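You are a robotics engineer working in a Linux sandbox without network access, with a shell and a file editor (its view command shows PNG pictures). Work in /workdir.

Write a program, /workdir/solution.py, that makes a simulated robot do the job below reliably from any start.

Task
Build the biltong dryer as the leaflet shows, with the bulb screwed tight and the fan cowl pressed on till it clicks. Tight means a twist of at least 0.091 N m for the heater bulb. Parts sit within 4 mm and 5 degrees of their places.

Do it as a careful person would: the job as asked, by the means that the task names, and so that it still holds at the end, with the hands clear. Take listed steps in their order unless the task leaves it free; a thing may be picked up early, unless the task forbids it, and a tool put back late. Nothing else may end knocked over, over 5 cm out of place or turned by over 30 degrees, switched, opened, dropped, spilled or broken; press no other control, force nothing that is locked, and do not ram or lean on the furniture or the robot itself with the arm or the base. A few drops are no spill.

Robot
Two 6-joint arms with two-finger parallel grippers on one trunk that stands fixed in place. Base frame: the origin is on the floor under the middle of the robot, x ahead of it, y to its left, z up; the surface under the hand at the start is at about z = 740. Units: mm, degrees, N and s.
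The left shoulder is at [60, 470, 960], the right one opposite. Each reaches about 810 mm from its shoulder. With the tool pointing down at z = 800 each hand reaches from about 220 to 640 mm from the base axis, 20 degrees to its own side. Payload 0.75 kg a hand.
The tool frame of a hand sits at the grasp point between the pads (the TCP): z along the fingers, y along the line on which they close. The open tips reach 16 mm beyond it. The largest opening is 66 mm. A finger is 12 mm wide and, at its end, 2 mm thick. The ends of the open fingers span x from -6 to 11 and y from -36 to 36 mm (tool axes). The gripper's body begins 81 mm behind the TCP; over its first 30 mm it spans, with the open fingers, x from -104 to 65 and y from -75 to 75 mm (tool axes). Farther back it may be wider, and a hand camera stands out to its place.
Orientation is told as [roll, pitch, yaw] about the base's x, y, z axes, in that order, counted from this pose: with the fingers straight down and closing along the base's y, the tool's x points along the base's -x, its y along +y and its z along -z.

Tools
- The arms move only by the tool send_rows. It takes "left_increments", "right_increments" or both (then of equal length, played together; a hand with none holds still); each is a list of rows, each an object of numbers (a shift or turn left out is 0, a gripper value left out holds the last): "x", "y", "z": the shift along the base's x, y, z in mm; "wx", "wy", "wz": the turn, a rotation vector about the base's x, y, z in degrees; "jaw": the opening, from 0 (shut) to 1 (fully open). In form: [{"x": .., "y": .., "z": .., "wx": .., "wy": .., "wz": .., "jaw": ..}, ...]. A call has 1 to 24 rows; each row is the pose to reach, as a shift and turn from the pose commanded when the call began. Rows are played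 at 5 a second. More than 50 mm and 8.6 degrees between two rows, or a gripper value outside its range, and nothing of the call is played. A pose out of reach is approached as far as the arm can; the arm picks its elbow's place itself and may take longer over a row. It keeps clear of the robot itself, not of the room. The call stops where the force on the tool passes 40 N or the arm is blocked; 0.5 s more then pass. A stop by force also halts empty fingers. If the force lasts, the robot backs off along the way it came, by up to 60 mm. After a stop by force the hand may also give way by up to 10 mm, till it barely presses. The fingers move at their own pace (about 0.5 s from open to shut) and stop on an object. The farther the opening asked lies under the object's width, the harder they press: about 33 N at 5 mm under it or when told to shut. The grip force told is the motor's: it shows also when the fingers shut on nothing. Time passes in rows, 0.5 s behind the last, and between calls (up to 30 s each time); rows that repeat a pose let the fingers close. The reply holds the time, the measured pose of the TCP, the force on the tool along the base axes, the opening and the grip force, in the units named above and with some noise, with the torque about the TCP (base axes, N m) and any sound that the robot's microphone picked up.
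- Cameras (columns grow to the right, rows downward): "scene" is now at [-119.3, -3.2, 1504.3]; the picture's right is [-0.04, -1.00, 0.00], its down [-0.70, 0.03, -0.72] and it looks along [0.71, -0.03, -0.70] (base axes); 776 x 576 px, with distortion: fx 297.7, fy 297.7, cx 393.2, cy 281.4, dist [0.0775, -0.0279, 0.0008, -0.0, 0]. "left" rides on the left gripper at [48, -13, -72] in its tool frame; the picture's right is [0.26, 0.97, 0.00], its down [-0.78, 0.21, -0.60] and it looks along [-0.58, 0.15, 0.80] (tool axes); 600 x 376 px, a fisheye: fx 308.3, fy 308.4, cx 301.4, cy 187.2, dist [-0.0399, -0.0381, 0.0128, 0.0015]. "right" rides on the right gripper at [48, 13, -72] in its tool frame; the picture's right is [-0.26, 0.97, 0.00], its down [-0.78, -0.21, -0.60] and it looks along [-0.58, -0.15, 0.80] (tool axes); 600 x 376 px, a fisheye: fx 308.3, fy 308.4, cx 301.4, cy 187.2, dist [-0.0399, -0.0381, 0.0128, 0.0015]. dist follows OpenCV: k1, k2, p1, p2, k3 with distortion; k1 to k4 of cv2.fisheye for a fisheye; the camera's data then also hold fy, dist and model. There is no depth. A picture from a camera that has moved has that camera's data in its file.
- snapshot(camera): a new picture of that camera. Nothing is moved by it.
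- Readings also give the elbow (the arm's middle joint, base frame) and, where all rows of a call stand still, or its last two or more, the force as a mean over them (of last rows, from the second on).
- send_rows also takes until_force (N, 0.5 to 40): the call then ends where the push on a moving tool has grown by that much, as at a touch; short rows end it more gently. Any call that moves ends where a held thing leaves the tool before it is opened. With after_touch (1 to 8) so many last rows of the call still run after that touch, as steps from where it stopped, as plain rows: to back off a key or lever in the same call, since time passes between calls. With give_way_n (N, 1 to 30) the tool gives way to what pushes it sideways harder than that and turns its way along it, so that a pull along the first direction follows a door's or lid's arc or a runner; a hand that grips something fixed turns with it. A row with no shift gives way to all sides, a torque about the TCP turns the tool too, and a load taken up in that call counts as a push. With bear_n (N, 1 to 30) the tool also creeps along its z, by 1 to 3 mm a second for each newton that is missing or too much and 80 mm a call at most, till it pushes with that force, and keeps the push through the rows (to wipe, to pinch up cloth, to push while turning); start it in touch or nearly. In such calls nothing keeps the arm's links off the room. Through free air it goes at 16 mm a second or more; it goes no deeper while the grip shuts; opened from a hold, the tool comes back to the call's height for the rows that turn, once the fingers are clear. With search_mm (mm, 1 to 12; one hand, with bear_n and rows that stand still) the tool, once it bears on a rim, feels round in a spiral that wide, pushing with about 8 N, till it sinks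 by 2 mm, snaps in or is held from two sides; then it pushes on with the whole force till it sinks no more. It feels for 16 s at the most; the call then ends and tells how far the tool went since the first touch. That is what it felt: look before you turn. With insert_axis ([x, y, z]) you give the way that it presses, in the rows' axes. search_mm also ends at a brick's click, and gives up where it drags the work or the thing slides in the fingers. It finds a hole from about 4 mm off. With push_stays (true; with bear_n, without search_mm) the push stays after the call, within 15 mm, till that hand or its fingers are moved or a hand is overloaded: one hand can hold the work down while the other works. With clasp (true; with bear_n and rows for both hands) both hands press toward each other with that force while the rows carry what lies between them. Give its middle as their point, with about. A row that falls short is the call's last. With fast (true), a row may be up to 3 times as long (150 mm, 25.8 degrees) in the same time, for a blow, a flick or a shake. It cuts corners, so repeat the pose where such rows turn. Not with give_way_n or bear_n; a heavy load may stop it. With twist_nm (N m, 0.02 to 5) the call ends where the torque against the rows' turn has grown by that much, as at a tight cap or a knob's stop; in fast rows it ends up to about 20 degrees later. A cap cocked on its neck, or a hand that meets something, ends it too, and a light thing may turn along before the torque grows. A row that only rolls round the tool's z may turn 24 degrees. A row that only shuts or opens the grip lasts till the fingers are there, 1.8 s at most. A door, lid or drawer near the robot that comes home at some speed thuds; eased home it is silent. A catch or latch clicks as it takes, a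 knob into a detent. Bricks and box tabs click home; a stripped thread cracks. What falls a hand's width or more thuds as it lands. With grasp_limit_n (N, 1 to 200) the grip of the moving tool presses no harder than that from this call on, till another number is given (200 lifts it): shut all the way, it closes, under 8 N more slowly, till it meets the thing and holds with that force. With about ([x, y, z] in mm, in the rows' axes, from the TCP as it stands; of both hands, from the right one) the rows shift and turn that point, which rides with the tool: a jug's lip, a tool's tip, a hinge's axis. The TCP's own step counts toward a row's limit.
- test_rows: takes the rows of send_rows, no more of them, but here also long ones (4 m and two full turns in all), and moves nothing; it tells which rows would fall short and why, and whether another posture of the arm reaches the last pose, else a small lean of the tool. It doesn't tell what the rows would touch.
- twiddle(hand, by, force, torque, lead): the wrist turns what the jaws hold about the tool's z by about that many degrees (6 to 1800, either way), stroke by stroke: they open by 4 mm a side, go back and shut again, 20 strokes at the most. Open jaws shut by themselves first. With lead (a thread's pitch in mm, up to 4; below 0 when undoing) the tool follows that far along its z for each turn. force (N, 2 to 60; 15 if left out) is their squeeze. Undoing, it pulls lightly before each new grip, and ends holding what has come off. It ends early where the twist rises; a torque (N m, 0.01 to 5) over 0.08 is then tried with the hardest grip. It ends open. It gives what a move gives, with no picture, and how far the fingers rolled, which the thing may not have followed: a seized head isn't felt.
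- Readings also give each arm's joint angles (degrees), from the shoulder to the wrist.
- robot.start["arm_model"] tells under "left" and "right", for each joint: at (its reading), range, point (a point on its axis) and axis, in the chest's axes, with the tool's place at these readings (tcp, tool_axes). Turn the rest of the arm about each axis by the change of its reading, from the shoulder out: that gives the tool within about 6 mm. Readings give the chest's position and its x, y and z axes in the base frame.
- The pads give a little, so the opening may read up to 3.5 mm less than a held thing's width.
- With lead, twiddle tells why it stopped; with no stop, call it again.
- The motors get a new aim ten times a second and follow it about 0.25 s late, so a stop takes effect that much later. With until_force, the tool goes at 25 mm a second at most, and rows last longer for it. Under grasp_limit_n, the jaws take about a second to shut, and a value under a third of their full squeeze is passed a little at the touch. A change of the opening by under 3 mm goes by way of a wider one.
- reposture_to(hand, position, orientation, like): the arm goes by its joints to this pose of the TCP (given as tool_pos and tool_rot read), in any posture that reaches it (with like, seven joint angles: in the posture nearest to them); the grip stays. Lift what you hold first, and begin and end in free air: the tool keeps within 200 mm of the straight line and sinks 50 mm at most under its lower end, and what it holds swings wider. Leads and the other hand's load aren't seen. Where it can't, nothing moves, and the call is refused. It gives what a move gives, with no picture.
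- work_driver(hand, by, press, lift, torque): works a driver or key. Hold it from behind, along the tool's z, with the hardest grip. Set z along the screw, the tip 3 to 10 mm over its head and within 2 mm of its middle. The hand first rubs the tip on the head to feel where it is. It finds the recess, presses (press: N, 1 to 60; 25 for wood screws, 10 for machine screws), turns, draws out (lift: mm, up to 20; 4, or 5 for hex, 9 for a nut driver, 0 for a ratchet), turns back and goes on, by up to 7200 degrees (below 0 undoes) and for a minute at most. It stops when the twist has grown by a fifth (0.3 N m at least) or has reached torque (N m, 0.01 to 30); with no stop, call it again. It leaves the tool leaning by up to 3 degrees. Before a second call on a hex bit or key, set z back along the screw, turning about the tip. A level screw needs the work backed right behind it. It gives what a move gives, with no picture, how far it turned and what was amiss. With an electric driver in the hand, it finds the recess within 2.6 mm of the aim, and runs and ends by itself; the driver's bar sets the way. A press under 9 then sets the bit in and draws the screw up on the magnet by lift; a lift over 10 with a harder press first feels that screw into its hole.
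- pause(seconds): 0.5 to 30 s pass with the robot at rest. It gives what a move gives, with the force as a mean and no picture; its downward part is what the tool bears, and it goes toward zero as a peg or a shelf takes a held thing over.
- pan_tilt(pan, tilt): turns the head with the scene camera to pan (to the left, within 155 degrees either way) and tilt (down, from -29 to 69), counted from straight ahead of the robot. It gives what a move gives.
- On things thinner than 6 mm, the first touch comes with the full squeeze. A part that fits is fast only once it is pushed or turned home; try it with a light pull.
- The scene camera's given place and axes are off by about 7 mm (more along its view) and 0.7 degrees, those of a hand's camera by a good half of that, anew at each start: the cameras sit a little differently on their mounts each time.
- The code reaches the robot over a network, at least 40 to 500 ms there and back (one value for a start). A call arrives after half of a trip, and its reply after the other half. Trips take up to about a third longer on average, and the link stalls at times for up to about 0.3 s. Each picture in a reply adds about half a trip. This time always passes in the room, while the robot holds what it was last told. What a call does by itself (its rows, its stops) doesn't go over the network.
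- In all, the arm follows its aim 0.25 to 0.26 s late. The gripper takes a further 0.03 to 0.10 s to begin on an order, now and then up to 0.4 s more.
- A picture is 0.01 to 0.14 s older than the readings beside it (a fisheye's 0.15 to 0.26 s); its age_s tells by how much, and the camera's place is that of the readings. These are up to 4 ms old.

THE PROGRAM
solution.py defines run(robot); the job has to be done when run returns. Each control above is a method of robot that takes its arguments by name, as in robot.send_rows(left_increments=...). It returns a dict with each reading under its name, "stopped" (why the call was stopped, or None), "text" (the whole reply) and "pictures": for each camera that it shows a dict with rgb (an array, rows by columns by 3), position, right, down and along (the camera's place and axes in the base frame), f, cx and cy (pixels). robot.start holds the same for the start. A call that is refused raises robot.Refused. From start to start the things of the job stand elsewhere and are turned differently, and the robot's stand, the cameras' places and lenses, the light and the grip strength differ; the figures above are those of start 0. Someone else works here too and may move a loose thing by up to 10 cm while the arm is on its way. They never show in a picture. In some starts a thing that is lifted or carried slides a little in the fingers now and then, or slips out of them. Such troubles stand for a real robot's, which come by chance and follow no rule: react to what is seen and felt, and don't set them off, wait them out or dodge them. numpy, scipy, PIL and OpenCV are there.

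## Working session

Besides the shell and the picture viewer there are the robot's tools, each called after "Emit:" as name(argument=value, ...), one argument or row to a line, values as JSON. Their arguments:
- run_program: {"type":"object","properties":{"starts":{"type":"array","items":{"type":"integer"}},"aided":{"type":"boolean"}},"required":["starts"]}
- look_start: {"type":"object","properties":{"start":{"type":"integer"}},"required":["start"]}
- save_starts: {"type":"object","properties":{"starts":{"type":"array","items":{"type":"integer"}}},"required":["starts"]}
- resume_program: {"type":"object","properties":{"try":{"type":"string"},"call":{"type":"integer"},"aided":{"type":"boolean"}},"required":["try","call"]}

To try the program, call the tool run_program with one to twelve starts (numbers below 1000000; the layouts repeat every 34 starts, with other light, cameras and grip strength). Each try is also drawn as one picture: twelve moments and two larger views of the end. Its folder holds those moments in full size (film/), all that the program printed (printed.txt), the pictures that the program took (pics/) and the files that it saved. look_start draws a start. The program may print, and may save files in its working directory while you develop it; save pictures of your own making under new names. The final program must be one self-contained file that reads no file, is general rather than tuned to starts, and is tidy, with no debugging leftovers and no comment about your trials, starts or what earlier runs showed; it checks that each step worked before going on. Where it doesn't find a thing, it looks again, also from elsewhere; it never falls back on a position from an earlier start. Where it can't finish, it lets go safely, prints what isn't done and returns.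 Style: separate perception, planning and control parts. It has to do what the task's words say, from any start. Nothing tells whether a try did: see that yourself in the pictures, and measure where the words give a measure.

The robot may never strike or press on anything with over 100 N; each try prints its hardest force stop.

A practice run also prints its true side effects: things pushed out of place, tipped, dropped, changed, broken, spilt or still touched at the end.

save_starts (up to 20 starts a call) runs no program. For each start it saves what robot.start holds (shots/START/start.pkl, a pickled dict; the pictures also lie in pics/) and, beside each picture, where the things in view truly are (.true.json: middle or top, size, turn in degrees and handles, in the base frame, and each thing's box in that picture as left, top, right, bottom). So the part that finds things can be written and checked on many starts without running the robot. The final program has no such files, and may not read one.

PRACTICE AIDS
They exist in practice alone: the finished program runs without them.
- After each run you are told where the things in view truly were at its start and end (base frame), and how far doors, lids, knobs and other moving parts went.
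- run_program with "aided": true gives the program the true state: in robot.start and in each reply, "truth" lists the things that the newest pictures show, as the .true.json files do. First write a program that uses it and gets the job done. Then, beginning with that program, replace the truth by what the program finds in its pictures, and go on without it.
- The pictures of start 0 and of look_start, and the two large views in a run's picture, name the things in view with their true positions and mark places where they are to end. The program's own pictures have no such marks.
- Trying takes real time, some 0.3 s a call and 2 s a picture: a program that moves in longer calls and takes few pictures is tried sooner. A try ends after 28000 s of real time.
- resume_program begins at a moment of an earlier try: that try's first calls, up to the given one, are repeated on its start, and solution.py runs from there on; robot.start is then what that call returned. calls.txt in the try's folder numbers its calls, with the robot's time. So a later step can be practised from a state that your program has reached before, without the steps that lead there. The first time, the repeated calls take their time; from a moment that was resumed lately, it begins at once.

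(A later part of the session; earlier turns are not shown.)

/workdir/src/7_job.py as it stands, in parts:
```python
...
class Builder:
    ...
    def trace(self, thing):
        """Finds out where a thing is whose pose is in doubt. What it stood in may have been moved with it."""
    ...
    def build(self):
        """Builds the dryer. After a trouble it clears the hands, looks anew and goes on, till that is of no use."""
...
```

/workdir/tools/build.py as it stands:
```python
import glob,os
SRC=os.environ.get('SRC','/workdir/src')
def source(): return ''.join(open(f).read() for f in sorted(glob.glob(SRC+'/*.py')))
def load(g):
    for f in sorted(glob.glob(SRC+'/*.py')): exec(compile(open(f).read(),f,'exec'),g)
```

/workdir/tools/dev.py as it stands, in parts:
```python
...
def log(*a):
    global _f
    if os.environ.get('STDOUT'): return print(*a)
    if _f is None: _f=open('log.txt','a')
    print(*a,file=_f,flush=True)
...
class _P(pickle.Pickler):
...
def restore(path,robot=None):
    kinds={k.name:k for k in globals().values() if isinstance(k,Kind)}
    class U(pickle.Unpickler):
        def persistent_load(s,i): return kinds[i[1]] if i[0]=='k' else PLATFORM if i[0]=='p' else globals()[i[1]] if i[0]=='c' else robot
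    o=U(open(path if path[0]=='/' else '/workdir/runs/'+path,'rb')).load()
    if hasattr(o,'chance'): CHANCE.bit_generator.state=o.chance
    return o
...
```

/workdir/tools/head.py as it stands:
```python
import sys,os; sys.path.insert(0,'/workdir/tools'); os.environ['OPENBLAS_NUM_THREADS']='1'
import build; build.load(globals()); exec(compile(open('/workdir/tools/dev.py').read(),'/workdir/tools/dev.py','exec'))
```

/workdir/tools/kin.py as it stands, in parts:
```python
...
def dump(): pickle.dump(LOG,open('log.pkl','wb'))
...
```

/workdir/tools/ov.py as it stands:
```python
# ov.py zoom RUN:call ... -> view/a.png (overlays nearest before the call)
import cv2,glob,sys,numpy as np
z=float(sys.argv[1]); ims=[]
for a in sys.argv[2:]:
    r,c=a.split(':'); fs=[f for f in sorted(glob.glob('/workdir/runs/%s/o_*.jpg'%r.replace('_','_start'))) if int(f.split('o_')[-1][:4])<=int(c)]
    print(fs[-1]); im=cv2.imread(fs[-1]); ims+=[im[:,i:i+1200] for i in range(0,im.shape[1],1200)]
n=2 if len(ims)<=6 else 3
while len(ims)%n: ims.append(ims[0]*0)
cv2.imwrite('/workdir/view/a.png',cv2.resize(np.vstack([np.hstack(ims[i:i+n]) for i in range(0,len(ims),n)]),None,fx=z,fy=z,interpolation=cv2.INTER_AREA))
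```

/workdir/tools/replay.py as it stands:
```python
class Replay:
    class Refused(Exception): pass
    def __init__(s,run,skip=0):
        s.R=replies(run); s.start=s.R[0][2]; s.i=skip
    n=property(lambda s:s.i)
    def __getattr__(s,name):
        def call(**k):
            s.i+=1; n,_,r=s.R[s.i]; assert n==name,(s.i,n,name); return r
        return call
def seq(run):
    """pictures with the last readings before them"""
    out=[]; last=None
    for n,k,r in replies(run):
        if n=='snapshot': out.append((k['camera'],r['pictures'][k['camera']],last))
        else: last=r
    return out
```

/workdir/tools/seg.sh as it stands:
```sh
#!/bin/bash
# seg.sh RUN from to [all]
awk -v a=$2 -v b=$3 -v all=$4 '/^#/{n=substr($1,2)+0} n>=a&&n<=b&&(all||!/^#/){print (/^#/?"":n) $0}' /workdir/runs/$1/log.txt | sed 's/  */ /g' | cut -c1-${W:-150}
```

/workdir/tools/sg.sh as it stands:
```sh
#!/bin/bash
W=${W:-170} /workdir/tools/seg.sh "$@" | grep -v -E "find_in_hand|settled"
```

View /workdir/view/a.png

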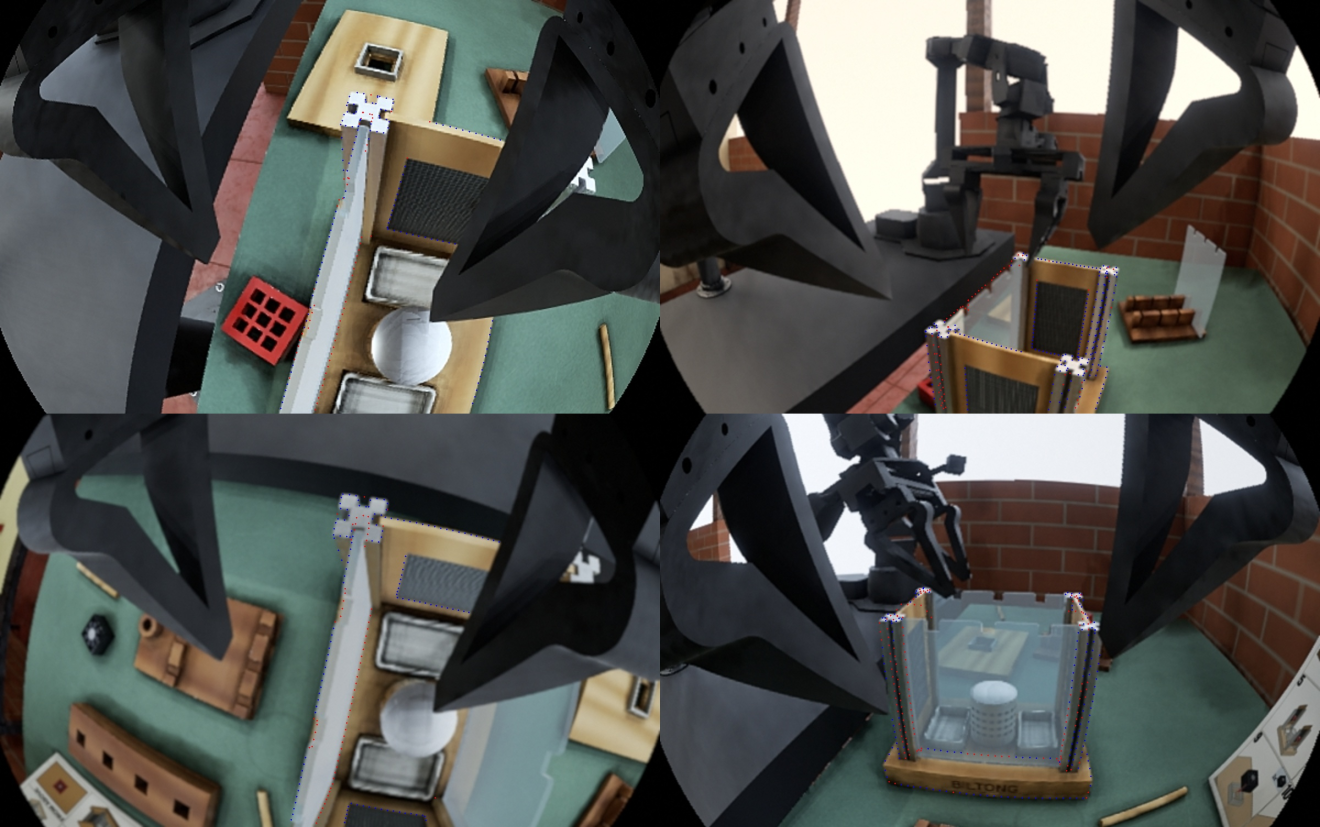

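```bash
cd /workdir; cat tools/dump.py; W=170 tools/sg.sh 045_start58 815 945 | grep -v relate; echo; W=170 tools/sg.sh 045_start67 725 815; 
```

```text
# dump.py SOLUTION RUN... : replays runs (SRC=their sources) and dumps the arguments of the fitting calls
exec(open('/workdir/tools/head.py').read().replace('import build;','import build;'))
sol=open(sys.argv[1]).read().split('\n',1)[1]; RUN=sys.argv[2]
exec(open('/workdir/tools/trace.py').read()); exec(open('/workdir/tools/replay.py').read())
os.makedirs('/tmp/w/d/'+RUN,exist_ok=True); os.chdir('/tmp/w/d/'+RUN)
shot=lambda *a:None; ck=lambda *a:None
rp=Replay(RUN)
class Spy:
    def __new__(c,r,n=0): return r
class Args: pass
def dumping(name):
    f=globals()[name]
    def g(*a):
        who=sys._getframe(1).f_code.co_name
        with open('%04d_%s_%s.pkl'%(rp.n,name,who),'wb') as o: _P(o).dump(a)
        return f(*a)
    globals()[name]=g
for n in('relate','post_top'): dumping(n)
checkpoint=lambda *a:None
exec(sol); run(rp)
818INSERTED [ 0.6 -0.3 1.5 0.2 -0. 0.2]
827 LETGO [ 0.5 0.4 -1.4 0.1 -0.2 -0.2]
827CHECK lid [ 0.4 0.4 -1.4 0.1 -0.2 -0.2]
827CHECKPOINT 827 lid
827TAKE fan [ 434.3 -295.2 751.3] yaw 37.2 lean 0.5 [0.61 0.76] right tilt 52 roll 0
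831 refine fan:0.69(150) (-0.1 -0.9 1.6 -0.6 -0.2 0.5)
840 SIGHT [ 0.5 -0.6 36.5 0.4 0.5 -0.3]
845 SIGHT [-3.4 4. 26.4 9.1 9.9 0.1]
846 CARRIED [ 3. -2.4 20.4 10. 9.8 -0.1] dq [ 0.2 -0.3 -0.4 -0.5 -0. 0.8]
848 SIGHT [ 2.6 -2.1 20.3 9.9 9.8 0. ]
851 SIGHT [ 3.1 -1.5 20. 11.6 9.7 -0.2]
854 SIGHT [ 4.4 -1.4 19.8 9.7 9.8 -0.1]
857 SIGHT [ 5.5 -1.4 37.2 10.1 9.5 -0.4]
868 SIGHT [ 3.2 -2.4 29.2 -11.4 -10.1 0.1]
869 CARRIED [ -1. 1.9 13.6 -10.1 -10.3 -0.3] dq [-0.2 -0.1 0.4 -0.2 -0.5 -0.2]
871 SIGHT [ -0.3 -0.5 13.4 -11.3 -9.9 -0.4]
872 CARRIED [-0.3 -0.9 1.9 -0. -0.2 -0.2] dq [ 0. -0.5 0.5 -0.1 -0.2 0. ]
877 SIGHT [-1.8 0.4 0.4 -8.9 -0.8 0.2]
885INSERTED [-0.6 0.1 12.5 -4.5 1.6 0.2]
891 LETGO [-0.8 3.1 7. 18.2 -0.4 0.1]
891CHECK fan [-0.9 -0.7 6.4 18.2 -0.4 0.1]
891TROUBLE the fan doesn't sit in its place
902REFOUND fan [374. 121.2 963.6] yaw 7.7 lean 19.8 [0.7 0.89]
902CHECK fan [-0.5 -0.2 6.6 19.9 0.3 0.1]
902TAKE fan [374. 121.2 963.6] yaw 7.7 lean 19.8 [0.7 0.89] left tilt 22 roll 0
905 refine fan:0.74(150) (0.1 -0.5 0.6 -0.1 0.1 -0.3)
915 SIGHT [-0.7 -0.5 31.8 -1.7 -0.5 0.2]
918 SIGHT [-3.5 3.4 25.6 9.6 9.7 -0. ]
919 CARRIED [ 3.2 -4.5 14. 10.1 10.3 -0.1] dq [ 0. 0.4 -0.3 0.2 0.3 -0. ]
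921 SIGHT [ 0.4 -0.6 13.4 9.9 10.3 -0. ]
923 CARRIED [-1.2 -0.9 1.4 -0.3 -0.1 -0. ] dq [ 0.2 -0.3 0.2 0.1 -0.2 0.1]
927 SIGHT [ 1.5 -3.6 0.2 -2.7 0.1 0.6]
935INSERTED [ 0.6 -0.6 3.1 -0.9 -0.2 0.1]
941 LETGO [-0.9 -0.8 1.9 -2.5 1.3 -0.1]
941CHECK fan [-0.7 -0.3 1.8 -2.5 1.3 -0.1]
941CHECKPOINT 941 fan
941TAKE cowl [409.5 599.5 753.1] yaw 44.8 lean 0.3 [0.77 0.92] left tilt 14 roll 0

728 relate lid:0.98(249)/0.76(121)/0.77(124) base:0.00(0)/0.84(54)/0.87(41) post:0.00(0)/0.40(6)/0.00(0) post:0.00(0)/0.00(0)/0.77(44) post:0.00(0)/0.79(133)/0.75(47) pos
728 LETGO [ 1.3 0.3 0. -0. -0.1 0. ]
728CHECK lid [ 1.3 0.3 0. -0. -0.1 0. ]
728CHECKPOINT 728 lid
728TAKE fan [ 444.2 -340.7 751. ] yaw 31.9 lean 0.2 [0.63 0.73] right tilt 52 roll 0
732 refine fan:0.72(150) (-0.7 0 1.7 -0.3 -0.4 0.2)
741 relate fan:0.64(150)/0.84(135) lid:0.94(144)/0.77(123) (1.5 -1.5 1.2 0.1 0 0) (-0.2 0.6 -1.1 0.1 0.9 0.4)
741 SIGHT [-1.5 -2. 32.6 0.1 0.9 -0.2]
744 relate fan:0.60(150)/0.78(131) lid:0.98(165)/0.70(121) (1 -0.9 1.5 0 0 0.1) (0.2 -0.2 0.6 0.1 1.7 0.2)
744 SIGHT [-3.4 -3. 25.7 -9.7 11.5 -0.4]
745 CARRIED [ 1.5 1.1 15.5 -10. 10.1 -0.3] dq [-0.2 -0.1 0.2 -0.1 -0.1 0. ]
747 relate fan:0.51(150)/0.68(113) lid:0.52(166)/0.64(114) (1.4 -1.5 1.3 0.1 -0.1 0.1) (0.1 0 0 0.1 -0.3 0.4)
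747 SIGHT [-0.4 0.1 15.4 -9.8 9.7 -0.6]
748 CARRIED [-0.7 -0.7 1.9 -0.1 0. -0.1] dq [-0. -0.2 -0. -0.3 0.1 0.2]
752 relate fan:0.68(70)/0.46(77)/0.40(73) base:0.00(0)/0.93(50)/0.89(50) (-0.8 -1.5 1.1 0 -0.1 0) (0.2 0.1 0 0.1 -0.7 -0.1)
752 SIGHT [ 0.5 0.7 0.2 -0.7 7.3 -0.1]
760INSERTED [-1.4 1.5 8.4 1.1 2.4 0. ]
766 relate fan:0.33(99)/0.46(86) lid:0.63(144)/0.77(111) (0.6 -1.2 -1.9 -0.1 0 -0.1) (0.2 1.1 4.7 -2 -2 1.9)
766 relate fan:0.48(103)/0.66(86) lid:0.63(138)/0.75(113) (0.2 -0.2 0 0 0 0) (1 -0.1 2.6 0.9 -10 -0.7)
766 relate fan:0.72(104)/0.86(114) lid:0.62(140)/0.77(114) (-0.2 -0.1 0 0 0 0) (0 0.4 0.8 1.3 -5.4 -0.5)
766 relate fan:0.76(104)/0.85(114) lid:0.61(140)/0.79(113) (-0.1 -0.1 0 0 0 0) (0.2 0 0 0.1 -0.1 0.1)
766 LETGO [ 3.4 -0.2 7.1 -0. -18. 0.2]
766CHECK fan [ -0.3 -0.2 6.5 -0. -18. 0.2]
766TROUBLE the fan doesn't sit in its place
778REFOUND fan [419.9 113.2 962.3] yaw 93.4 lean 17.7 [0.7 0.82]
778CHECK fan [ -0.9 -0.8 5.6 0.5 -17.9 1.3]
778TAKE fan [419.9 113.2 962.3] yaw 93.4 lean 17.7 [0.7 0.82] left tilt 37 roll 0
780 refine fan:0.70(150) (-0.2 0.4 0.8 0.3 0.2 0)
789 relate fan:0.81(150)/0.76(136) lid:0.93(109)/0.90(125) (0.3 1 0.8 0.1 0 0.1) (0.5 0.2 -1.6 0 0.2 0.4)
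789 SIGHT [-0.1 0.5 33.6 -0.4 0.3 -0.3]
792 relate fan:0.77(150)/0.80(137) lid:0.88(103)/0.88(122) (0.5 1 0.5 0.1 0 0.1) (-0.4 -0.1 -0.2 -0.2 0.4 0)
792 SIGHT [ 3.5 3.2 26.3 10.2 -9.6 -0.3]
793 CARRIED [ -3.4 -2.9 15.5 10.1 -10.1 -0.3] dq [ 0. 0.1 -0.1 -0. 0.3 -0.1]
795 relate fan:0.75(150)/0.79(122) lid:0.78(117)/0.78(121) (-0.6 1.4 0.5 0.2 -0.2 0) (-0.1 0.1 0.4 -0.1 0.2 0)
795 SIGHT [ -0.6 -0.7 14.7 10.1 -10.2 -0.3]
797 CARRIED [0. 0.1 0.8 0.3 0.2 0.1] dq [-0.1 -0. -0.1 0.2 0.2 0.1]
801 relate fan:0.62(150)/0.83(79)/0.72(65) base:0.00(0)/0.91(42)/0.89(31) (0.2 0.4 0.3 0 0 0) (-0.4 0.1 -0.4 -0.2 -1.3 0)
801 SIGHT [-0.7 -2.3 1.2 0.7 -0.9 0.1]
803INSERTED [ 0.9 -1. 1.5 0.7 -0.7 -0. ]
809 relate fan:0.80(123)/0.60(89) lid:0.65(199)/0.78(106) (-0.5 1.3 -0.4 -0.2 0 0) (0.7 -0.6 0.7 3 0.6 -0.5)
809 LETGO [ 0.2 1.8 0.4 2.8 0.5 -0.5]
809CHECK fan [ 0.3 1.2 0.4 2.8 0.5 -0.5]
809CHECKPOINT 809 fan
809TAKE cowl [269.9 134.7 754.1] yaw 49.6 lean 0.2 [0.76 0.89] left tilt 0 roll 0
815 refine cowl:0.73(150) (-0.2 -0.4 -0.6 -0.1 -0.1 -0.1)
```

```bash
cd /workdir; awk '/^#/{n=substr($1,2)+0} n>=745 && n<=763' runs/045_start67/log.txt | grep -v "snapshot\|relate\|find_in" | cut -c1-120; python tools/ov.py .4 045_67:747 045_67:752 045_67:766; for d in runs/045_*; do awk '/TAKE fan/{f=1} /TAKE cowl/{f=0} f&&/SIGHT/{s=$0} f&&/INSERTED/{print FILENAME,s,$0} f&&/CHECK fan/{print "      ",$0}' $d/log.txt | sed 's/runs.045_start//; s/.log.txt//; s/  */ /g' | paste - - ; done
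```

```text
#745 send r 16 cpu0.4 t1633.7 [422.0, 114.4, 1001.2] F [-5.6, -7.9, -4.0] gap 38.9   
  CARRIED [  1.5   1.1  15.5 -10.   10.1  -0.3] dq [-0.2 -0.1  0.2 -0.1 -0.1  0. ]
  SIGHT [-0.4  0.1 15.4 -9.8  9.7 -0.6]
#748 send r 19 cpu0.3 t1638.5 [432.0, 107.2, 988.2] F [-6.3, -5.7, -1.5] gap 38.9   
  CARRIED [-0.7 -0.7  1.9 -0.1  0.  -0.1] dq [-0.  -0.2 -0.  -0.3  0.1  0.2]
#751 send l 21 cpu0.0 t1643.5 [500.2, 268.6, 1077.9] F [6.1, -1.0, 2.8] gap 65.4   
  SIGHT [ 0.5  0.7  0.2 -0.7  7.3 -0.1]
#753 send r 3 cpu0.3 t1645.0 [433.1, 106.6, 998.3] F [13.8, 13.5, 1.1] gap 38.9   
#754 send r 3 cpu0.0 t1646.3 [432.6, 106.0, 1000.2] F [9.8, 8.7, 1.2] gap 38.9   
#755 send r 3 cpu0.0 t1647.4 [432.6, 104.6, 997.9] F [-10.8, -9.6, -5.5] gap 38.9   
#756 send r 3 cpu0.0 t1648.6 [434.0, 104.9, 997.2] F [15.5, 15.5, 1.3] gap 38.9   
#757 send r 3 cpu0.0 t1649.8 [433.6, 103.7, 997.0] F [4.5, 6.2, -3.3] gap 38.9   
#758 send r 3 cpu0.0 t1650.9 [434.8, 103.5, 996.4] F [17.2, 16.8, 1.0] gap 38.9   
#759 send r 3 cpu0.0 t1652.2 [434.7, 103.0, 996.1] F [-4.5, -4.2, -3.7] gap 38.9   
#760 send r 3 cpu0.0 t1653.3 [434.9, 102.6, 995.9] F [-8.1, -8.7, -3.9] gap 38.9   
  settled [ 0.   0.  -8.5  2.4 -1.  -0. ]
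INSERTED [-1.4  1.5  8.4  1.1  2.4  0. ]
#761 send r 2 cpu0.0 t1654.3 [434.7, 102.5, 995.9] F [-8.8, -7.4, -3.8] gap 38.9   
#762 send r 2 cpu0.0 t1655.4 [434.6, 102.6, 996.2] F [5.9, 4.6, 0.0] gap 46.8   
#763 send r 12 cpu0.0 t1658.4 [436.7, 66.2, 1017.6] F [2.3, 1.6, -0.9] gap 46.8   
/workdir/runs/045_start67/o_0747_relate.jpg
/workdir/runs/045_start67/o_0750_relate.jpg
/workdir/runs/045_start67/o_0766_relate.jpg
114 SIGHT [ 2.3 2.5 1.7 -0. 1.3 -0. ] INSERTED [0.7 0.2 1.8 0.4 0.3 0.2]	 CHECK fan [-0.5 -0.7 0.6 0.3 -0. 0.1]
58 SIGHT [-1.8 0.4 0.4 -8.9 -0.8 0.2] INSERTED [-0.6 0.1 12.5 -4.5 1.6 0.2]	 CHECK fan [-0.9 -0.7 6.4 18.2 -0.4 0.1]
 CHECK fan [-0.5 -0.2 6.6 19.9 0.3 0.1]	58 SIGHT [ 1.5 -3.6 0.2 -2.7 0.1 0.6] INSERTED [ 0.6 -0.6 3.1 -0.9 -0.2 0.1]
 CHECK fan [-0.7 -0.3 1.8 -2.5 1.3 -0.1]	
59 SIGHT [-0.2 3.3 3.3 0.2 0.6 0.1] INSERTED [-0.4 -0.7 3.4 -0. -0.1 0.2]	 CHECK fan [ 0.4 -0.1 0.3 -0. 1.8 -0.9]
60 SIGHT [ 3. -1. 1.2 0. 0. 0. ] INSERTED [ 0.7 -0.3 3.4 0.4 0.4 -0.4]	 CHECK fan [-0.5 -0.4 0.3 -0. 0.3 -0.2]
64 SIGHT [-0.2 -2.2 1.4 0. -0.9 -0.6] INSERTED [ 0.1 -1. 3.5 -0.1 -0.6 -0.1]	 CHECK fan [-0.4 0.7 0.8 0.2 0. 1. ]
65 SIGHT [-1. 2.6 2.2 1. -0.2 -0.2] INSERTED [ 0.2 0.9 3.6 0.6 -0.2 -0.1]	 CHECK fan [-0.9 -1. 0.7 -0.5 -0.1 -0.1]
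66 SIGHT [-1.1 3. 0.4 -0.9 -0.1 -0.5] INSERTED [-0.5 1.7 1.5 -1.1 -0.2 -0. ]	 CHECK fan [ 0.3 -0.7 0.8 -1.4 -0.2 -0. ]
67 SIGHT [ 0.5 0.7 0.2 -0.7 7.3 -0.1] INSERTED [-1.4 1.5 8.4 1.1 2.4 0. ]	 CHECK fan [ -0.3 -0.2 6.5 -0. -18. 0.2]
 CHECK fan [ -0.9 -0.8 5.6 0.5 -17.9 1.3]	67 SIGHT [-0.7 -2.3 1.2 0.7 -0.9 0.1] INSERTED [ 0.9 -1. 1.5 0.7 -0.7 -0. ]
 CHECK fan [ 0.3 1.2 0.4 2.8 0.5 -0.5]	
76 SIGHT [-0.9 1.8 0.7 0.8 -0. 0.3] INSERTED [-1.9 0.2 1. 0.8 0.1 -0.1]	 CHECK fan [-0.2 0.4 0.5 -0.4 -0.2 -0.2]
79 SIGHT [-3.1 1.4 2.8 0.3 0.1 -0.6] INSERTED [ 2.1 1.6 3. 0.2 0.1 -0.2]	 CHECK fan [ 0.9 0.5 0.7 -0.7 -0.1 0. ]
 CHECK fan [ -58.4 129.4 -205. -0.5 0. -22.9]	 CHECK fan [ -58.8 129.4 -206. -0.8 0.2 -21.3]
 CHECK fan [ -58.5 129.3 -204.1 -1.1 0.4 -20.2]	85 SIGHT [-1.4 -0.9 0.7 0.4 0.8 -0.1] INSERTED [0.4 0.2 4.5 0.2 0.5 0. ]
 CHECK fan [ 0.3 -0. 0.1 0.2 0.7 -0.4]	
97 SIGHT [ 2.4 -0.1 0.1 -1.1 -0.1 -0.2] INSERTED [-1.4 1.2 0.5 -1. 0.6 0.3]	 CHECK fan [-1. 0.1 0.7 -1.4 0.8 -0.2]
```

View /workdir/view/a.png

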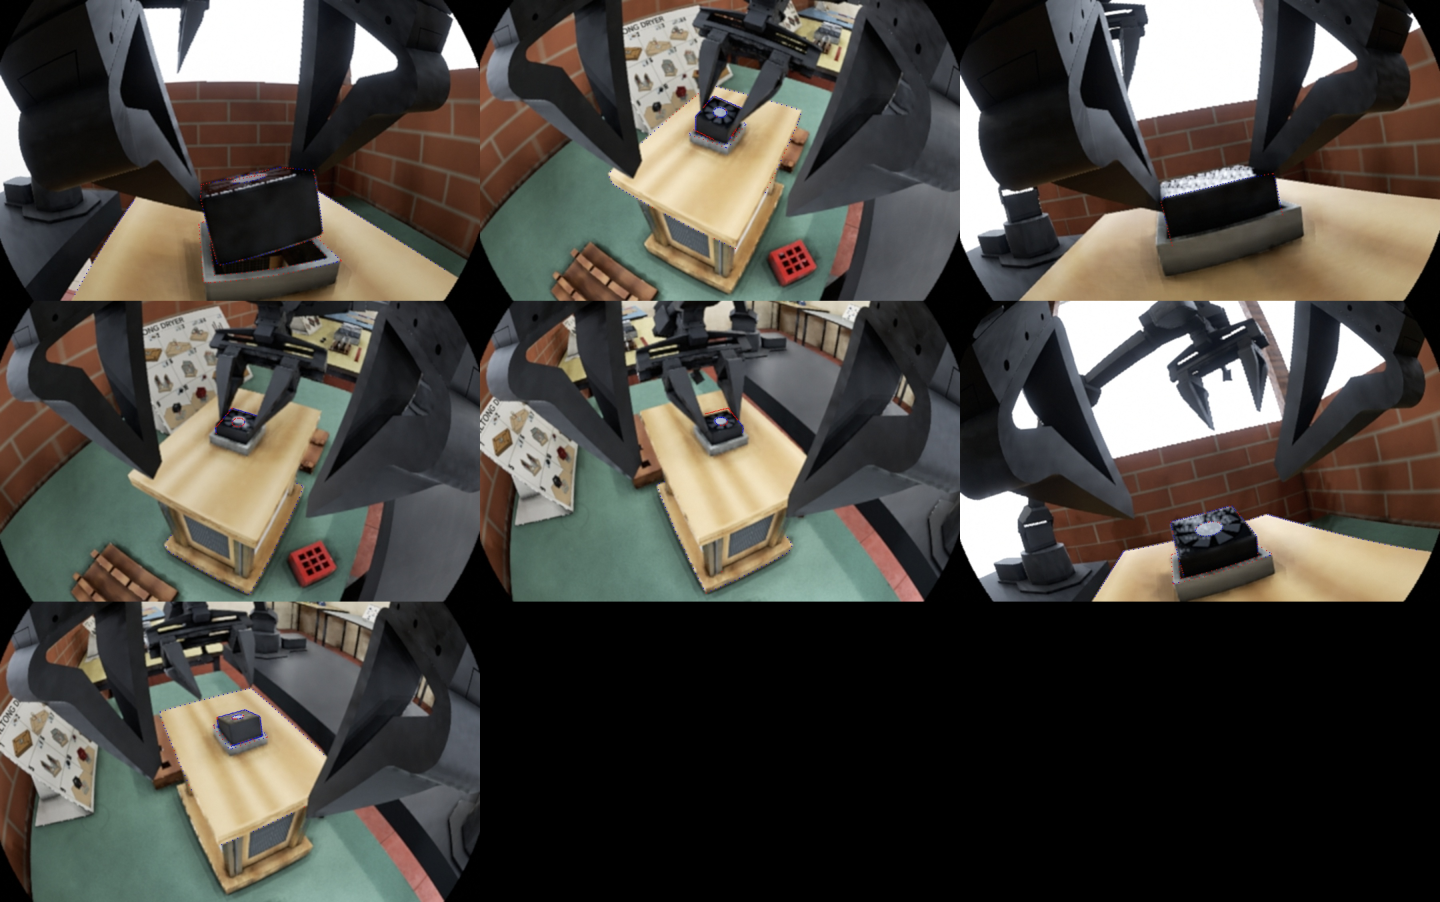

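```bash
cd /workdir; W=150 tools/sg.sh 045_start58 840 848;  W=150 tools/sg.sh 045_start59 655 722 | grep -v relate; awk '/^#/{n=substr($1,2)+0} /TAKE fan/{print n}' runs/045_start79/log.txt;  python tools/ov.py .4 045_58:845 045_58:848
```

```text
840 relate fan:0.71(150)/0.81(126) lid:0.95(125)/0.89(125) (-1 -0.7 -0.9 -0.1 -0.2 0.1) (0 0.5 -0.8 -0.2 -0.3 0.4)
840 SIGHT [ 0.5 -0.6 36.5 0.4 0.5 -0.3]
845 relate fan:0.64(150)/0.69(122) lid:0.64(131)/0.86(118) (-1 -0.5 -0.5 0 -0.1 0.1) (-0.6 0 0.1 0.1 0.6 -0.2)
845 SIGHT [-3.4 4. 26.4 9.1 9.9 0.1]
846 CARRIED [ 3. -2.4 20.4 10. 9.8 -0.1] dq [ 0.2 -0.3 -0.4 -0.5 -0. 0.8]
848 relate fan:0.58(150)/0.65(119) lid:0.47(142)/0.85(119) (-1 -0.3 -0.3 0 -0.1 0.1) (0 0 0.1 -0.1 0.1 0)
848 SIGHT [ 2.6 -2.1 20.3 9.9 9.8 0. ]
658 LETGO [ 0.2 0.2 -0.2 0.2 0.1 0.2]
658CHECK lid [ 0.2 0.1 -0.2 0.2 0.1 0.2]
658CHECKPOINT 658 lid
658TAKE fan [ 573.5 -282.5 750.6] yaw 8.3 lean 0.1 [0.53 0.79] right tilt 52 roll 0
663 refine fan:0.75(150) (-2.2 1.8 2.3 -0.6 -0.1 0.7)
671 SIGHT [ 0.3 0.8 38. -0.1 0.3 -0.1]
675 SIGHT [-4.3 -2.7 23.8 -9.8 10.1 0.3]
676 CARRIED [ 2.6 2.8 17.4 -9.7 10.2 0.1] dq [ 0.1 -0.2 0.1 0. -0.1 -0.2]
678 SIGHT [-1.9 -0.6 16.8 -9.2 14.3 -0.5]
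679 CARRIED [-2.1 -0.4 0.8 0.2 0.6 0.1] dq [ 0.1 -0.1 0.4 0.5 -0.6 -0.5]
684 SIGHT [ 3.9 2.7 2.2 -0.2 -10.3 0.3]
684TROUBLE the right arm doesn't reach
690 SIGHT [-2.7 0.6 33.5 -0.2 7.6 -0.6]
696 SIGHT [ 3.1 2.9 25.2 9.7 -12.5 0. ]
698 CARRIED [ -1.2 -0.8 11.5 10.1 -10.4 -0.1] dq [-0.2 0.2 0.3 -0.2 -0.1 -0.3]
700 SIGHT [ 0.4 -0.1 12. 9.8 -9.7 0.5]
701 CARRIED [-0.7 -1. 4.2 0.2 0.1 0.2] dq [ 0.1 -0.1 -0.5 -0.1 0.4 0.2]
705 SIGHT [-1.9 1.3 3.8 1.1 -4.5 0.3]
708 SIGHT [-3.8 -0. 35.3 1. 1.4 0.4]
712 SIGHT [-4.2 -2.8 26.1 -9.6 10.4 0.2]
713 CARRIED [ 1.7 2.5 11.8 -10.3 9.9 0.3] dq [ 0.1 0.8 -0.9 -0. 0.4 0.2]
715 SIGHT [ 1.3 -0.4 8.5 -10.1 3.1 0.6]
716 CARRIED [-1.4 0.4 0.4 0.2 0.3 0. ] dq [ 0.1 0.2 -0.3 0.2 -0.1 -0.2]
720 SIGHT [-0.2 3.3 3.3 0.2 0.6 0.1]
990
/workdir/runs/045_start58/o_0845_relate.jpg
/workdir/runs/045_start58/o_0848_relate.jpg
```

View /workdir/view/a.png

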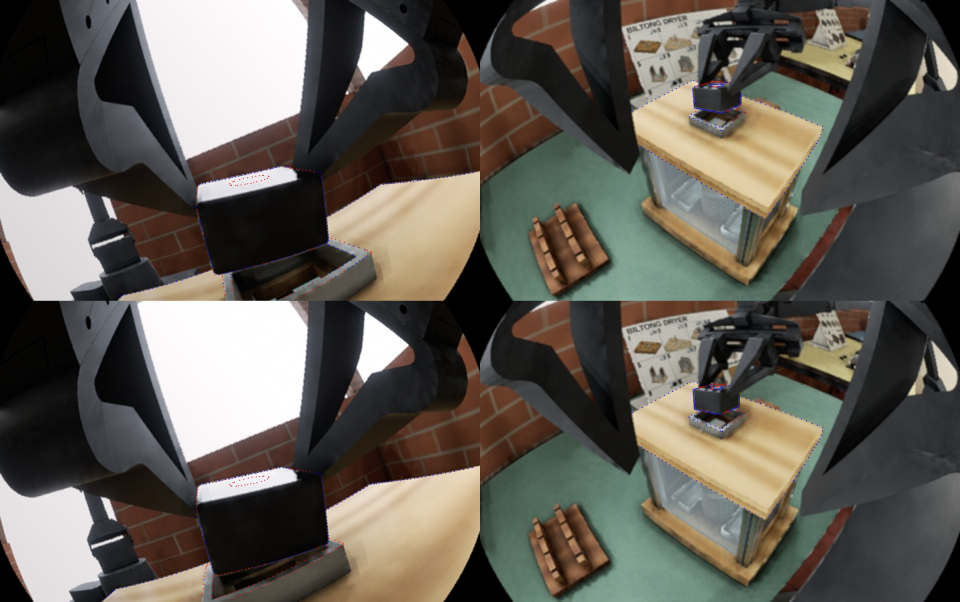

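```bash
cd /workdir; cp -r src /tmp/w/src_045; cat tools/replay.py; cat src/3_vision* | sed -n '1,330p'
```

```text
class Replay:
    class Refused(Exception): pass
    def __init__(s,run,skip=0):
        s.R=replies(run); s.start=s.R[0][2]; s.i=skip
    n=property(lambda s:s.i)
    def __getattr__(s,name):
        def call(**k):
            s.i+=1; n,_,r=s.R[s.i]; assert n==name,(s.i,n,name); return r
        return call
def seq(run):
    """pictures with the last readings before them"""
    out=[]; last=None
    for n,k,r in replies(run):
        if n=='snapshot': out.append((k['camera'],r['pictures'][k['camera']],last))
        else: last=r
    return out


# ======================================================================================
# Perception: pictures, colours, and fitting shapes to them
# ======================================================================================

TABLE_RGB = np.array([106.0, 135.0, 119.0])
# Each colour as a path from lit to shaded through (log red/green, log blue/green, log lightness).
COLOUR_PATHS = {
    GREEN: [(-0.21, -0.10, 5.2), (-0.23, -0.20, 4.1), (-0.18, -0.18, 3.6)],
    WOOD: [(0.07, -0.19, 5.45), (0.17, -0.42, 5.15), (0.29, -0.62, 4.5), (0.28, -0.70, 3.9)],
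    BROWN: [(0.27, -0.24, 5.0), (0.38, -0.33, 4.3), (0.45, -0.35, 3.5)],
    RED: [(0.65, -0.02, 5.0), (1.10, -0.10, 4.4), (1.30, -0.15, 3.6)],
    WHITE: [(0.0, 0.0, 5.6), (0.02, -0.07, 5.2), (0.0, -0.04, 4.9)],
    BLACK: [(-0.02, 0.02, 4.3), (0.02, -0.04, 2.2)],
    BLUE: [(-0.11, 0.03, 5.3), (-0.14, 0.02, 4.9)],
}


def colour_table():
    """How much each of 64 x 64 x 64 balanced RGB values looks like each colour, from 0 to 1."""
    rgb = grid(*[np.arange(2, 256, 4)] * 3).astype(np.float32)
    logs = np.log(rgb + 8)
    scale = np.array([0.055, 0.075, 0.35], np.float32)
    feature = np.c_[logs[:, 0] - logs[:, 1], logs[:, 2] - logs[:, 1], np.log(rgb.mean(1) + 8)] / scale
    gaps = np.full((len(COLOUR_PATHS), len(rgb)), np.inf, np.float32)
    for colour, path in COLOUR_PATHS.items():
        for a, b in itertools.pairwise(np.float32(path) / scale):
            along = np.clip((feature - a) @ (b - a) / np.sum((b - a) ** 2), 0, 1)
            gaps[colour] = np.minimum(gaps[colour], norm(feature - a - along[:, None] * (b - a), axis=1))
    odds = np.exp(-1.5 * (gaps - gaps.min(0)))
    shares = odds / odds.sum(0)
    glossy = shares[BLACK] + 0.35 * (shares[WHITE] + shares[BLUE])
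    dark = np.clip((170 - rgb.mean(1)) / 110, 0, 1)
    bright = np.clip((rgb.min(1) - 115) / 100, 0, 1)
    return np.vstack([shares, dark, bright, glossy, 0 * dark]).astype(np.float16).reshape(-1, 64, 64, 64)


COLOUR_TABLE = colour_table()


def likeness(colour, rgb):
    cell = np.clip(rgb, 0, 255).astype(np.uint8) >> 2
    return COLOUR_TABLE[colour, cell[..., 0], cell[..., 1], cell[..., 2]].astype(np.float32)


def camera_pose(data):
    """The camera's pose as the robot gives it."""
    u, _, v = np.linalg.svd(np.array([data["right"], data["down"], data["along"]]).T)
    pose = move(*data["position"])
    pose[:3, :3] = u @ v
    return pose


class Picture:
    """A picture with its lens, its pose, and the parts of the robot that screen things in it."""

    def __init__(self, data, pose, arms=(), fingers=(), reading=None):
        self.pose, self.arms, self.reading = pose, list(arms), reading
        self.finger_places = [inv(pose) @ finger.pose for finger in fingers]
        self.rgb = np.ascontiguousarray(data["rgb"], np.uint8)
        self.size = np.array(self.rgb.shape[1::-1])
        self.focal = np.array([data["f"], data.get("fy", data["f"])])
        self.centre = np.array([data["cx"], data["cy"]])
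        self.fisheye = data.get("model") == "fisheye"
        self.bend = np.asarray(data.get("dist", np.zeros(5)), float)
        self.gain = np.ones(3, np.float32)

    @property
    def eye(self):
        return self.pose[:3, 3]

    @property
    def screens(self):
        return [Thing(FINGER, self.pose @ place) for place in self.finger_places] + self.arms

    def _stretch(self, radius):
        powers = self.bend if self.fisheye else self.bend[[0, 1, 4]]
        return np.polyval(np.r_[powers[::-1], 1.0], np.minimum(radius, 1.7) ** 2)

    def project(self, points):
        local = (points - self.eye) @ self.pose[:3, :3]
        aside = np.hypot(local[..., 0], local[..., 1]) + 1e-9
        radius = np.arctan2(aside, local[..., 2]) if self.fisheye else aside / np.maximum(local[..., 2], 1.0)
        return local[..., :2] * (radius * self._stretch(radius) / aside)[..., None] * self.focal + self.centre

    def rays(self, pixels):
        flat = (pixels - self.centre) / self.focal
        radius = bent = norm(flat, axis=-1)
        for _ in range(6):
            radius = bent / self._stretch(radius)
        angle = (radius if self.fisheye else np.arctan(radius))[..., None]
        return np.concatenate([unit(flat) * np.sin(angle), np.cos(angle)], -1) @ self.pose[:3, :3].T

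    def contains(self, pixels):
        inside = np.all((pixels > 3) & (pixels < self.size - 4), -1)
        return inside & (norm(pixels - self.centre, axis=-1) < 0.97 * self.focal[0]) if self.fisheye else inside

    def sample(self, pixels):
        """Balanced RGB at a 2-D array of pixel positions."""
        found = cv2.remap(self.rgb, pixels.astype(np.float32), None, cv2.INTER_CUBIC, borderMode=cv2.BORDER_REPLICATE)
        return found * self.gain

    def balance(self, earlier):
        """Sets the gain so that the table gets its usual colour. A camera's cast is found only once."""
        pixels = self.project(grid(np.arange(250, 800, 12), np.arange(-550, 650, 12), [TABLE_Z]))
        pixels = np.vstack([self.centre, pixels[self.contains(pixels)]])
        rgb = self.sample(pixels[None])[0] + 1
        if earlier is None:
            rgb = rgb[rgb[:, 1] >= min(70, rgb[:, 1].max())]
            greenness = rgb[:, 1] / rgb[:, 0]
            table = rgb[greenness >= np.quantile(greenness, 0.8) - 0.07]
            self.gain = np.float32(TABLE_RGB / np.median(table, 0))
        else:
            table = (rgb * earlier)[likeness(GREEN, rgb * earlier) > 0.6]
            exposure = TABLE_RGB[1] / np.median(table[:, 1]) if len(table) > 100 else 1.0
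            self.gain = np.float32(earlier * np.clip(exposure, 0.7, 1.3))


def first_hits(things, eye, rays):
    """For each ray: how far it goes, the colour that it meets, and the index of the thing."""
    depth, colour, owner = np.full(len(rays), np.inf), np.full(len(rays), GREEN), np.full(len(rays), -1)
    for index, thing in enumerate(things):
        offset = thing.middle - eye
        near = np.flatnonzero(offset @ offset - np.maximum(rays @ offset, 0) ** 2 < thing.kind.radius ** 2)
        if len(near):
            axes = thing.pose[:3, :3]
            local_eye, local_rays = (eye - thing.pose[:3, 3]) @ axes, rays[near] @ axes
            for solid in thing.kind.solids:
                reach = solid.depth(local_eye, local_rays)
                nearer = reach < depth[near]
                hit = near[nearer]
                depth[hit], colour[hit], owner[hit] = reach[nearer], solid.colour, index
    return depth, colour, owner


class Outline:
    """Points on those edges of a thing that a picture should show, and where it does show them."""

    def __init__(self, picture, thing, scene):
        self.picture, self.thing = picture, thing
        eye = apply(inv(thing.pose), picture.eye)[0]
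        pieces = [(solid, solid.outline(eye)) for solid in thing.kind.solids if solid.colour != UNSEEN]
        edges = np.vstack([found for _, found in pieces])
        source = np.concatenate([np.full(len(found), i) for i, (_, found) in enumerate(pieces)])
        lengths = norm(unit(edges[:, 0] - eye) - unit(edges[:, 1] - eye), axis=1) * picture.focal[0]
        ends = np.cumsum(lengths)
        spacing = np.clip(ends[-1] / 150, 1.5, 6.0)
        along = np.arange(spacing / 2, ends[-1], spacing)
        edge = np.searchsorted(ends, along)
        span = edges[edge, 0] - edges[edge, 1]
        self.points = edges[edge, 1] + span * ((ends[edge] - along) / lengths[edge])[:, None]
        self.colours = np.array([solid.colour for solid, _ in pieces])[source[edge]]
        inward = np.array([solid.corners.mean(0) for solid, _ in pieces])[source[edge]] - self.points
        pixels = self.pixels()
        self.normals = unit(self.pixels(0.1 * unit(span)) - pixels)[:, ::-1] * [1, -1]
        self.normals *= np.sign(np.sum(self.normals * (self.pixels(0.01 * inward) - pixels), 1))[:, None]
        shown = picture.contains(pixels) & self._stands_out(pixels, scene, norm(self.points - eye, axis=1))
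        self.points, self.colours, self.normals = self.points[shown], self.colours[shown], self.normals[shown]
        self.seen_at, self.seen = pixels[shown], np.zeros(shown.sum(), bool)

    def pixels(self, offset=0.0):
        return self.picture.project(apply(self.thing.pose, self.points + offset))

    def _stands_out(self, pixels, scene, distance):
        """Whether each point is unhidden, and has another colour beside it."""
        things = [self.thing] + [other for other in scene + self.picture.screens if other is not self.thing]
        rays = self.picture.rays(np.vstack([pixels + step * self.normals for step in (0.6, -2.5, 3.0)]))
        depth, colour, owner = (found.reshape(3, -1) for found in first_hits(things, self.picture.eye, rays))
        screened = np.any((owner > 0) & (depth < distance - 20), 0)
        return (owner[0] == 0) & (colour[0] == self.colours) & (colour[1] != self.colours) & ~screened

    def match(self, reach):
        """Looks up to reach pixels either way for the step into each edge's own colour."""
        if not len(self.points):
            return
        steps = np.arange(-reach - 2, reach + 2.01, 0.5)
        pixels = self.pixels()
        rgb = self.picture.sample(pixels[:, None] + self.normals[:, None] * steps[:, None])
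        total = np.cumsum(likeness(self.colours[:, None], rgb), 1)
        total = np.c_[np.zeros(len(total)), total]
        rise = (total[:, 9:] - total[:, 5:-4] - total[:, 4:-5] + total[:, :-9]) / 4
        contrast = norm(rgb[:, 6:-2] - rgb[:, 2:-6], axis=2)
        rise = np.where(self.colours[:, None] == METAL, contrast / (contrast + 50), rise)
        best = np.argmax(rise * (1 - 0.3 * (steps[4:-4] / reach) ** 2), 1)
        self.seen = rise[np.arange(len(best)), best] > 0.2
        self._sharpen(pixels + self.normals * steps[4:-4][best, None])

    def _sharpen(self, pixels):
        """Finds each edge to a fraction of a pixel, in a mix of the channels that shading changes least."""
        steps = np.arange(-3, 3.01, 0.5)
        rgb = self.picture.sample(pixels[:, None] + self.normals[:, None] * steps[:, None])
        rgb = 160 * (rgb / 160) ** 1.5
        sides = np.stack([rgb[:, -4:-1].mean(1), rgb[:, 1:4].mean(1)], 2)
        clutter = 15.0 ** 2 * np.eye(3) + 0.12 ** 2 * sides @ sides.transpose(0, 2, 1)
        value = (rgb @ np.linalg.solve(clutter, sides[..., :1] - sides[..., 1:]))[..., 0]
        slope = value[:, 4:] - value[:, :-4] + value[:, 3:-1] - value[:, 1:-3]
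        peak, row = 1 + np.argmax(slope[:, 1:-1], 1), np.arange(len(slope))
        before, at, after = slope[row, peak - 1], slope[row, peak], slope[row, peak + 1]
        offset = steps[2:-2][peak] + np.clip(0.25 * (before - after) / np.minimum(before - 2 * at + after, -1e-9), -0.5, 0.5)
        self.seen_at = pixels + self.normals * offset[:, None]
        self.seen &= self.picture.contains(self.seen_at)

    def misses(self, offset=0.0):
        """How far inside the edge that was seen each point lies, in pixels."""
        return np.sum((self.pixels(offset) - self.seen_at) * self.normals, 1)

    def slopes(self, misses):
        """How the misses change with a twist of the thing about the base's origin."""
        local = np.stack([(self.misses(0.01 * axis) - misses) / 0.01 for axis in np.eye(3)], 1)
        push = local @ self.thing.pose[:3, :3].T
        return np.c_[push, np.cross(apply(self.thing.pose, self.points), push)]

    def agreeing(self):
        return self.seen & (np.abs(self.misses()) < 1.3)


class Freedom:
    """How far things or pictures may together lie off their poses: along and about a frame's axes."""

    def __init__(self, members, frame, spread):
        self.members, self.frame = members, frame
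        self.spread = np.array(spread, float)
        self.used = np.zeros(len(spread))
        self.covariance = np.diag(self.spread ** 2)

    def screws(self, _member):
        return screws(self.frame)

    def shift(self, step):
        change = self.frame @ from_twist(step) @ inv(self.frame)
        self.frame, self.used = change @ self.frame, self.used + step
        for member in self.members:
            member.pose = change @ member.pose


def fit(pictures, things, freedoms, scene, reaches):
    """Uses the freedoms to lay the things' edges on those in the pictures. Returns the outlines."""
    bounds = np.cumsum([0] + [len(freedom.spread) for freedom in freedoms])
    blocks = [slice(a, b) for a, b in itertools.pairwise(bounds)]
    stiffness = np.concatenate([freedom.spread for freedom in freedoms]) ** -2.0
    for reach in reaches:
        outlines = [Outline(picture, thing, scene) for picture in pictures for thing in things]
        links = []
        for outline in outlines:
            outline.match(reach)
            link = np.zeros((6, bounds[-1]))
            for freedom, block in zip(freedoms, blocks):
                for member, sign in ((outline.thing, 1), (outline.picture, -1)):
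                    if member in freedom.members:
                        link[:, block] += sign * freedom.screws(member)
            links.append(link)
        for tolerance in (0.6 * reach, 0.4 * reach, 0.3 * reach):
            normal = np.diag(stiffness)
            pull = -stiffness * np.concatenate([freedom.used for freedom in freedoms])
            for outline, link in zip(outlines, links):
                if outline.seen.any():
                    misses = outline.misses()
                    slopes = outline.slopes(misses)
                    weighted = slopes.T * (outline.seen / (tolerance ** 2 + misses ** 2) * 0.5)
                    normal += link.T @ (weighted @ slopes) @ link
                    pull -= link.T @ (weighted @ misses)
            covariance = inv(normal)
            step = covariance @ pull
            for freedom, block in zip(freedoms, blocks):
                freedom.shift(step[block])
                freedom.covariance = covariance[block, block]
    return outlines


class Calibration:
    """An arm's joint offsets and the true mount of its camera. It serves fit as a freedom."""

    def __init__(self, hand):
        self.hand = hand
        self.given_mount = (move(48.45, -12.87 * SIDE[hand], -72.37 + 0.33 * SIDE[hand])
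                            @ turn(Z, 165.16 * SIDE[hand]) @ turn(Y, 36.64) @ turn(Z, -90))
        self.mount = self.given_mount
        self.members, self.rough_poses = [], []
        self.spread = np.array([3.0] * 6 + [0.3] * 3 + [0.25] * 3)
        self.used = np.zeros(12)
        self.covariance = np.diag(self.spread ** 2)

    @property
    def offsets(self):
        return self.used[:6]

    def true_tool(self, reading):
        return tool_pose(self.hand, reading + self.offsets)

    def camera(self, reading):
        return self.true_tool(reading) @ self.mount

    def screws(self, picture):
        return np.c_[joint_screws(self.hand, picture.reading + self.offsets), screws(self.true_tool(picture.reading))]

    def shift(self, step):
        tools = [self.true_tool(picture.reading) for picture in self.members]
        self.used = self.used + step
        self.mount = from_twist(step[6:]) @ self.mount
        for picture, old in zip(self.members, tools):
            picture.pose = self.true_tool(picture.reading) @ from_twist(step[6:]) @ inv(old) @ picture.pose

    def learn(self, picture):
        """Takes in a picture whose pose is roughly known, and sets the offsets that best explain all such poses."""
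        self.members.append(picture)
        self.rough_poses.append(picture.pose)

        def misses(offsets):
            self.used[:6] = offsets
            return np.r_[offsets / self.spread[:6], np.ravel([
                difference(pose, self.camera(member.reading)) / (4, 4, 4, 0.8, 0.8, 0.8)
                for member, pose in zip(self.members, self.rough_poses)])]

        self.used[:6] = least_squares(misses, self.offsets + 0.01, loss="soft_l1", f_scale=2).x
        for member in self.members:
            member.pose = self.camera(member.reading)
```

```bash
cd /workdir; cat > tools/dump2.py <<'EOF'
# dump2.py RUN FROMTAG TOKIND : replays part of a run (SRC=its sources) and dumps the arguments of relate
exec(open('/workdir/tools/head.py').read())
import re
RUN=sys.argv[1]
exec(open('/workdir/tools/trace.py').read()); exec(open('/workdir/tools/replay.py').read())
os.makedirs('/tmp/w/d/'+RUN,exist_ok=True); os.chdir('/tmp/w/d/'+RUN)
shot=lambda *a:None; ck=lambda *a:None
cks=re.findall(r'CHECKPOINT (\d+) (.*)',open('/workdir/runs/%s/log.txt'%RUN).read())
n=[int(a) for a,b in cks if b.startswith(sys.argv[2])][-1]; last=[int(a) for a,b in cks if b.startswith(sys.argv[3])][0]
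class Spy(Replay): pass
rp=Spy(RUN,n); del rp.R[last:]
b=restore('%s/ck%d.pkl'%(RUN,n),rp)
def dumping(name):
    f=globals()[name]
    def g(*a):
        who=sys._getframe(1).f_code.co_name
        with open('%04d_%s_%s.pkl'%(rp.n,name,who),'wb') as o: _P(o).dump(a)
        return f(*a)
    globals()[name]=g
dumping('relate')
try: b.build()
except (IndexError,AssertionError) as e: print(RUN,n,rp.n,last,repr(e))
EOF
rm -rf /tmp/w/d; time (ls runs | grep ^045 | SRC=/tmp/w/src_045 xargs -P2 -I{} python tools/dump2.py {} post rod 2>&1 | tail -15); ls /tmp/w/d/*/ | grep -c let_go
```

```text
045_start58 528 682 682 IndexError('list index out of range')
045_start59 369 526 526 IndexError('list index out of range')
045_start60 521 679 679 IndexError('list index out of range')
Trouble: the notched pane doesn't sit in its place
Trouble: the notched pane isn't where it was
045_start64 503 686 686 IndexError('list index out of range')
045_start65 516 673 673 IndexError('list index out of range')
045_start66 455 616 616 IndexError('list index out of range')
Trouble: the rod isn't where it was
045_start67 410 592 592 IndexError('list index out of range')
045_start76 557 729 729 IndexError('list index out of range')
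045_start79 631 811 811 IndexError('list index out of range')
045_start85 415 579 579 IndexError('list index out of range')
Trouble: the notched pane doesn't sit in its place
045_start97 468 635 635 IndexError('list index out of range')
49
real	2m1.163s
user	3m53.071s
sys	0m2.626s
```

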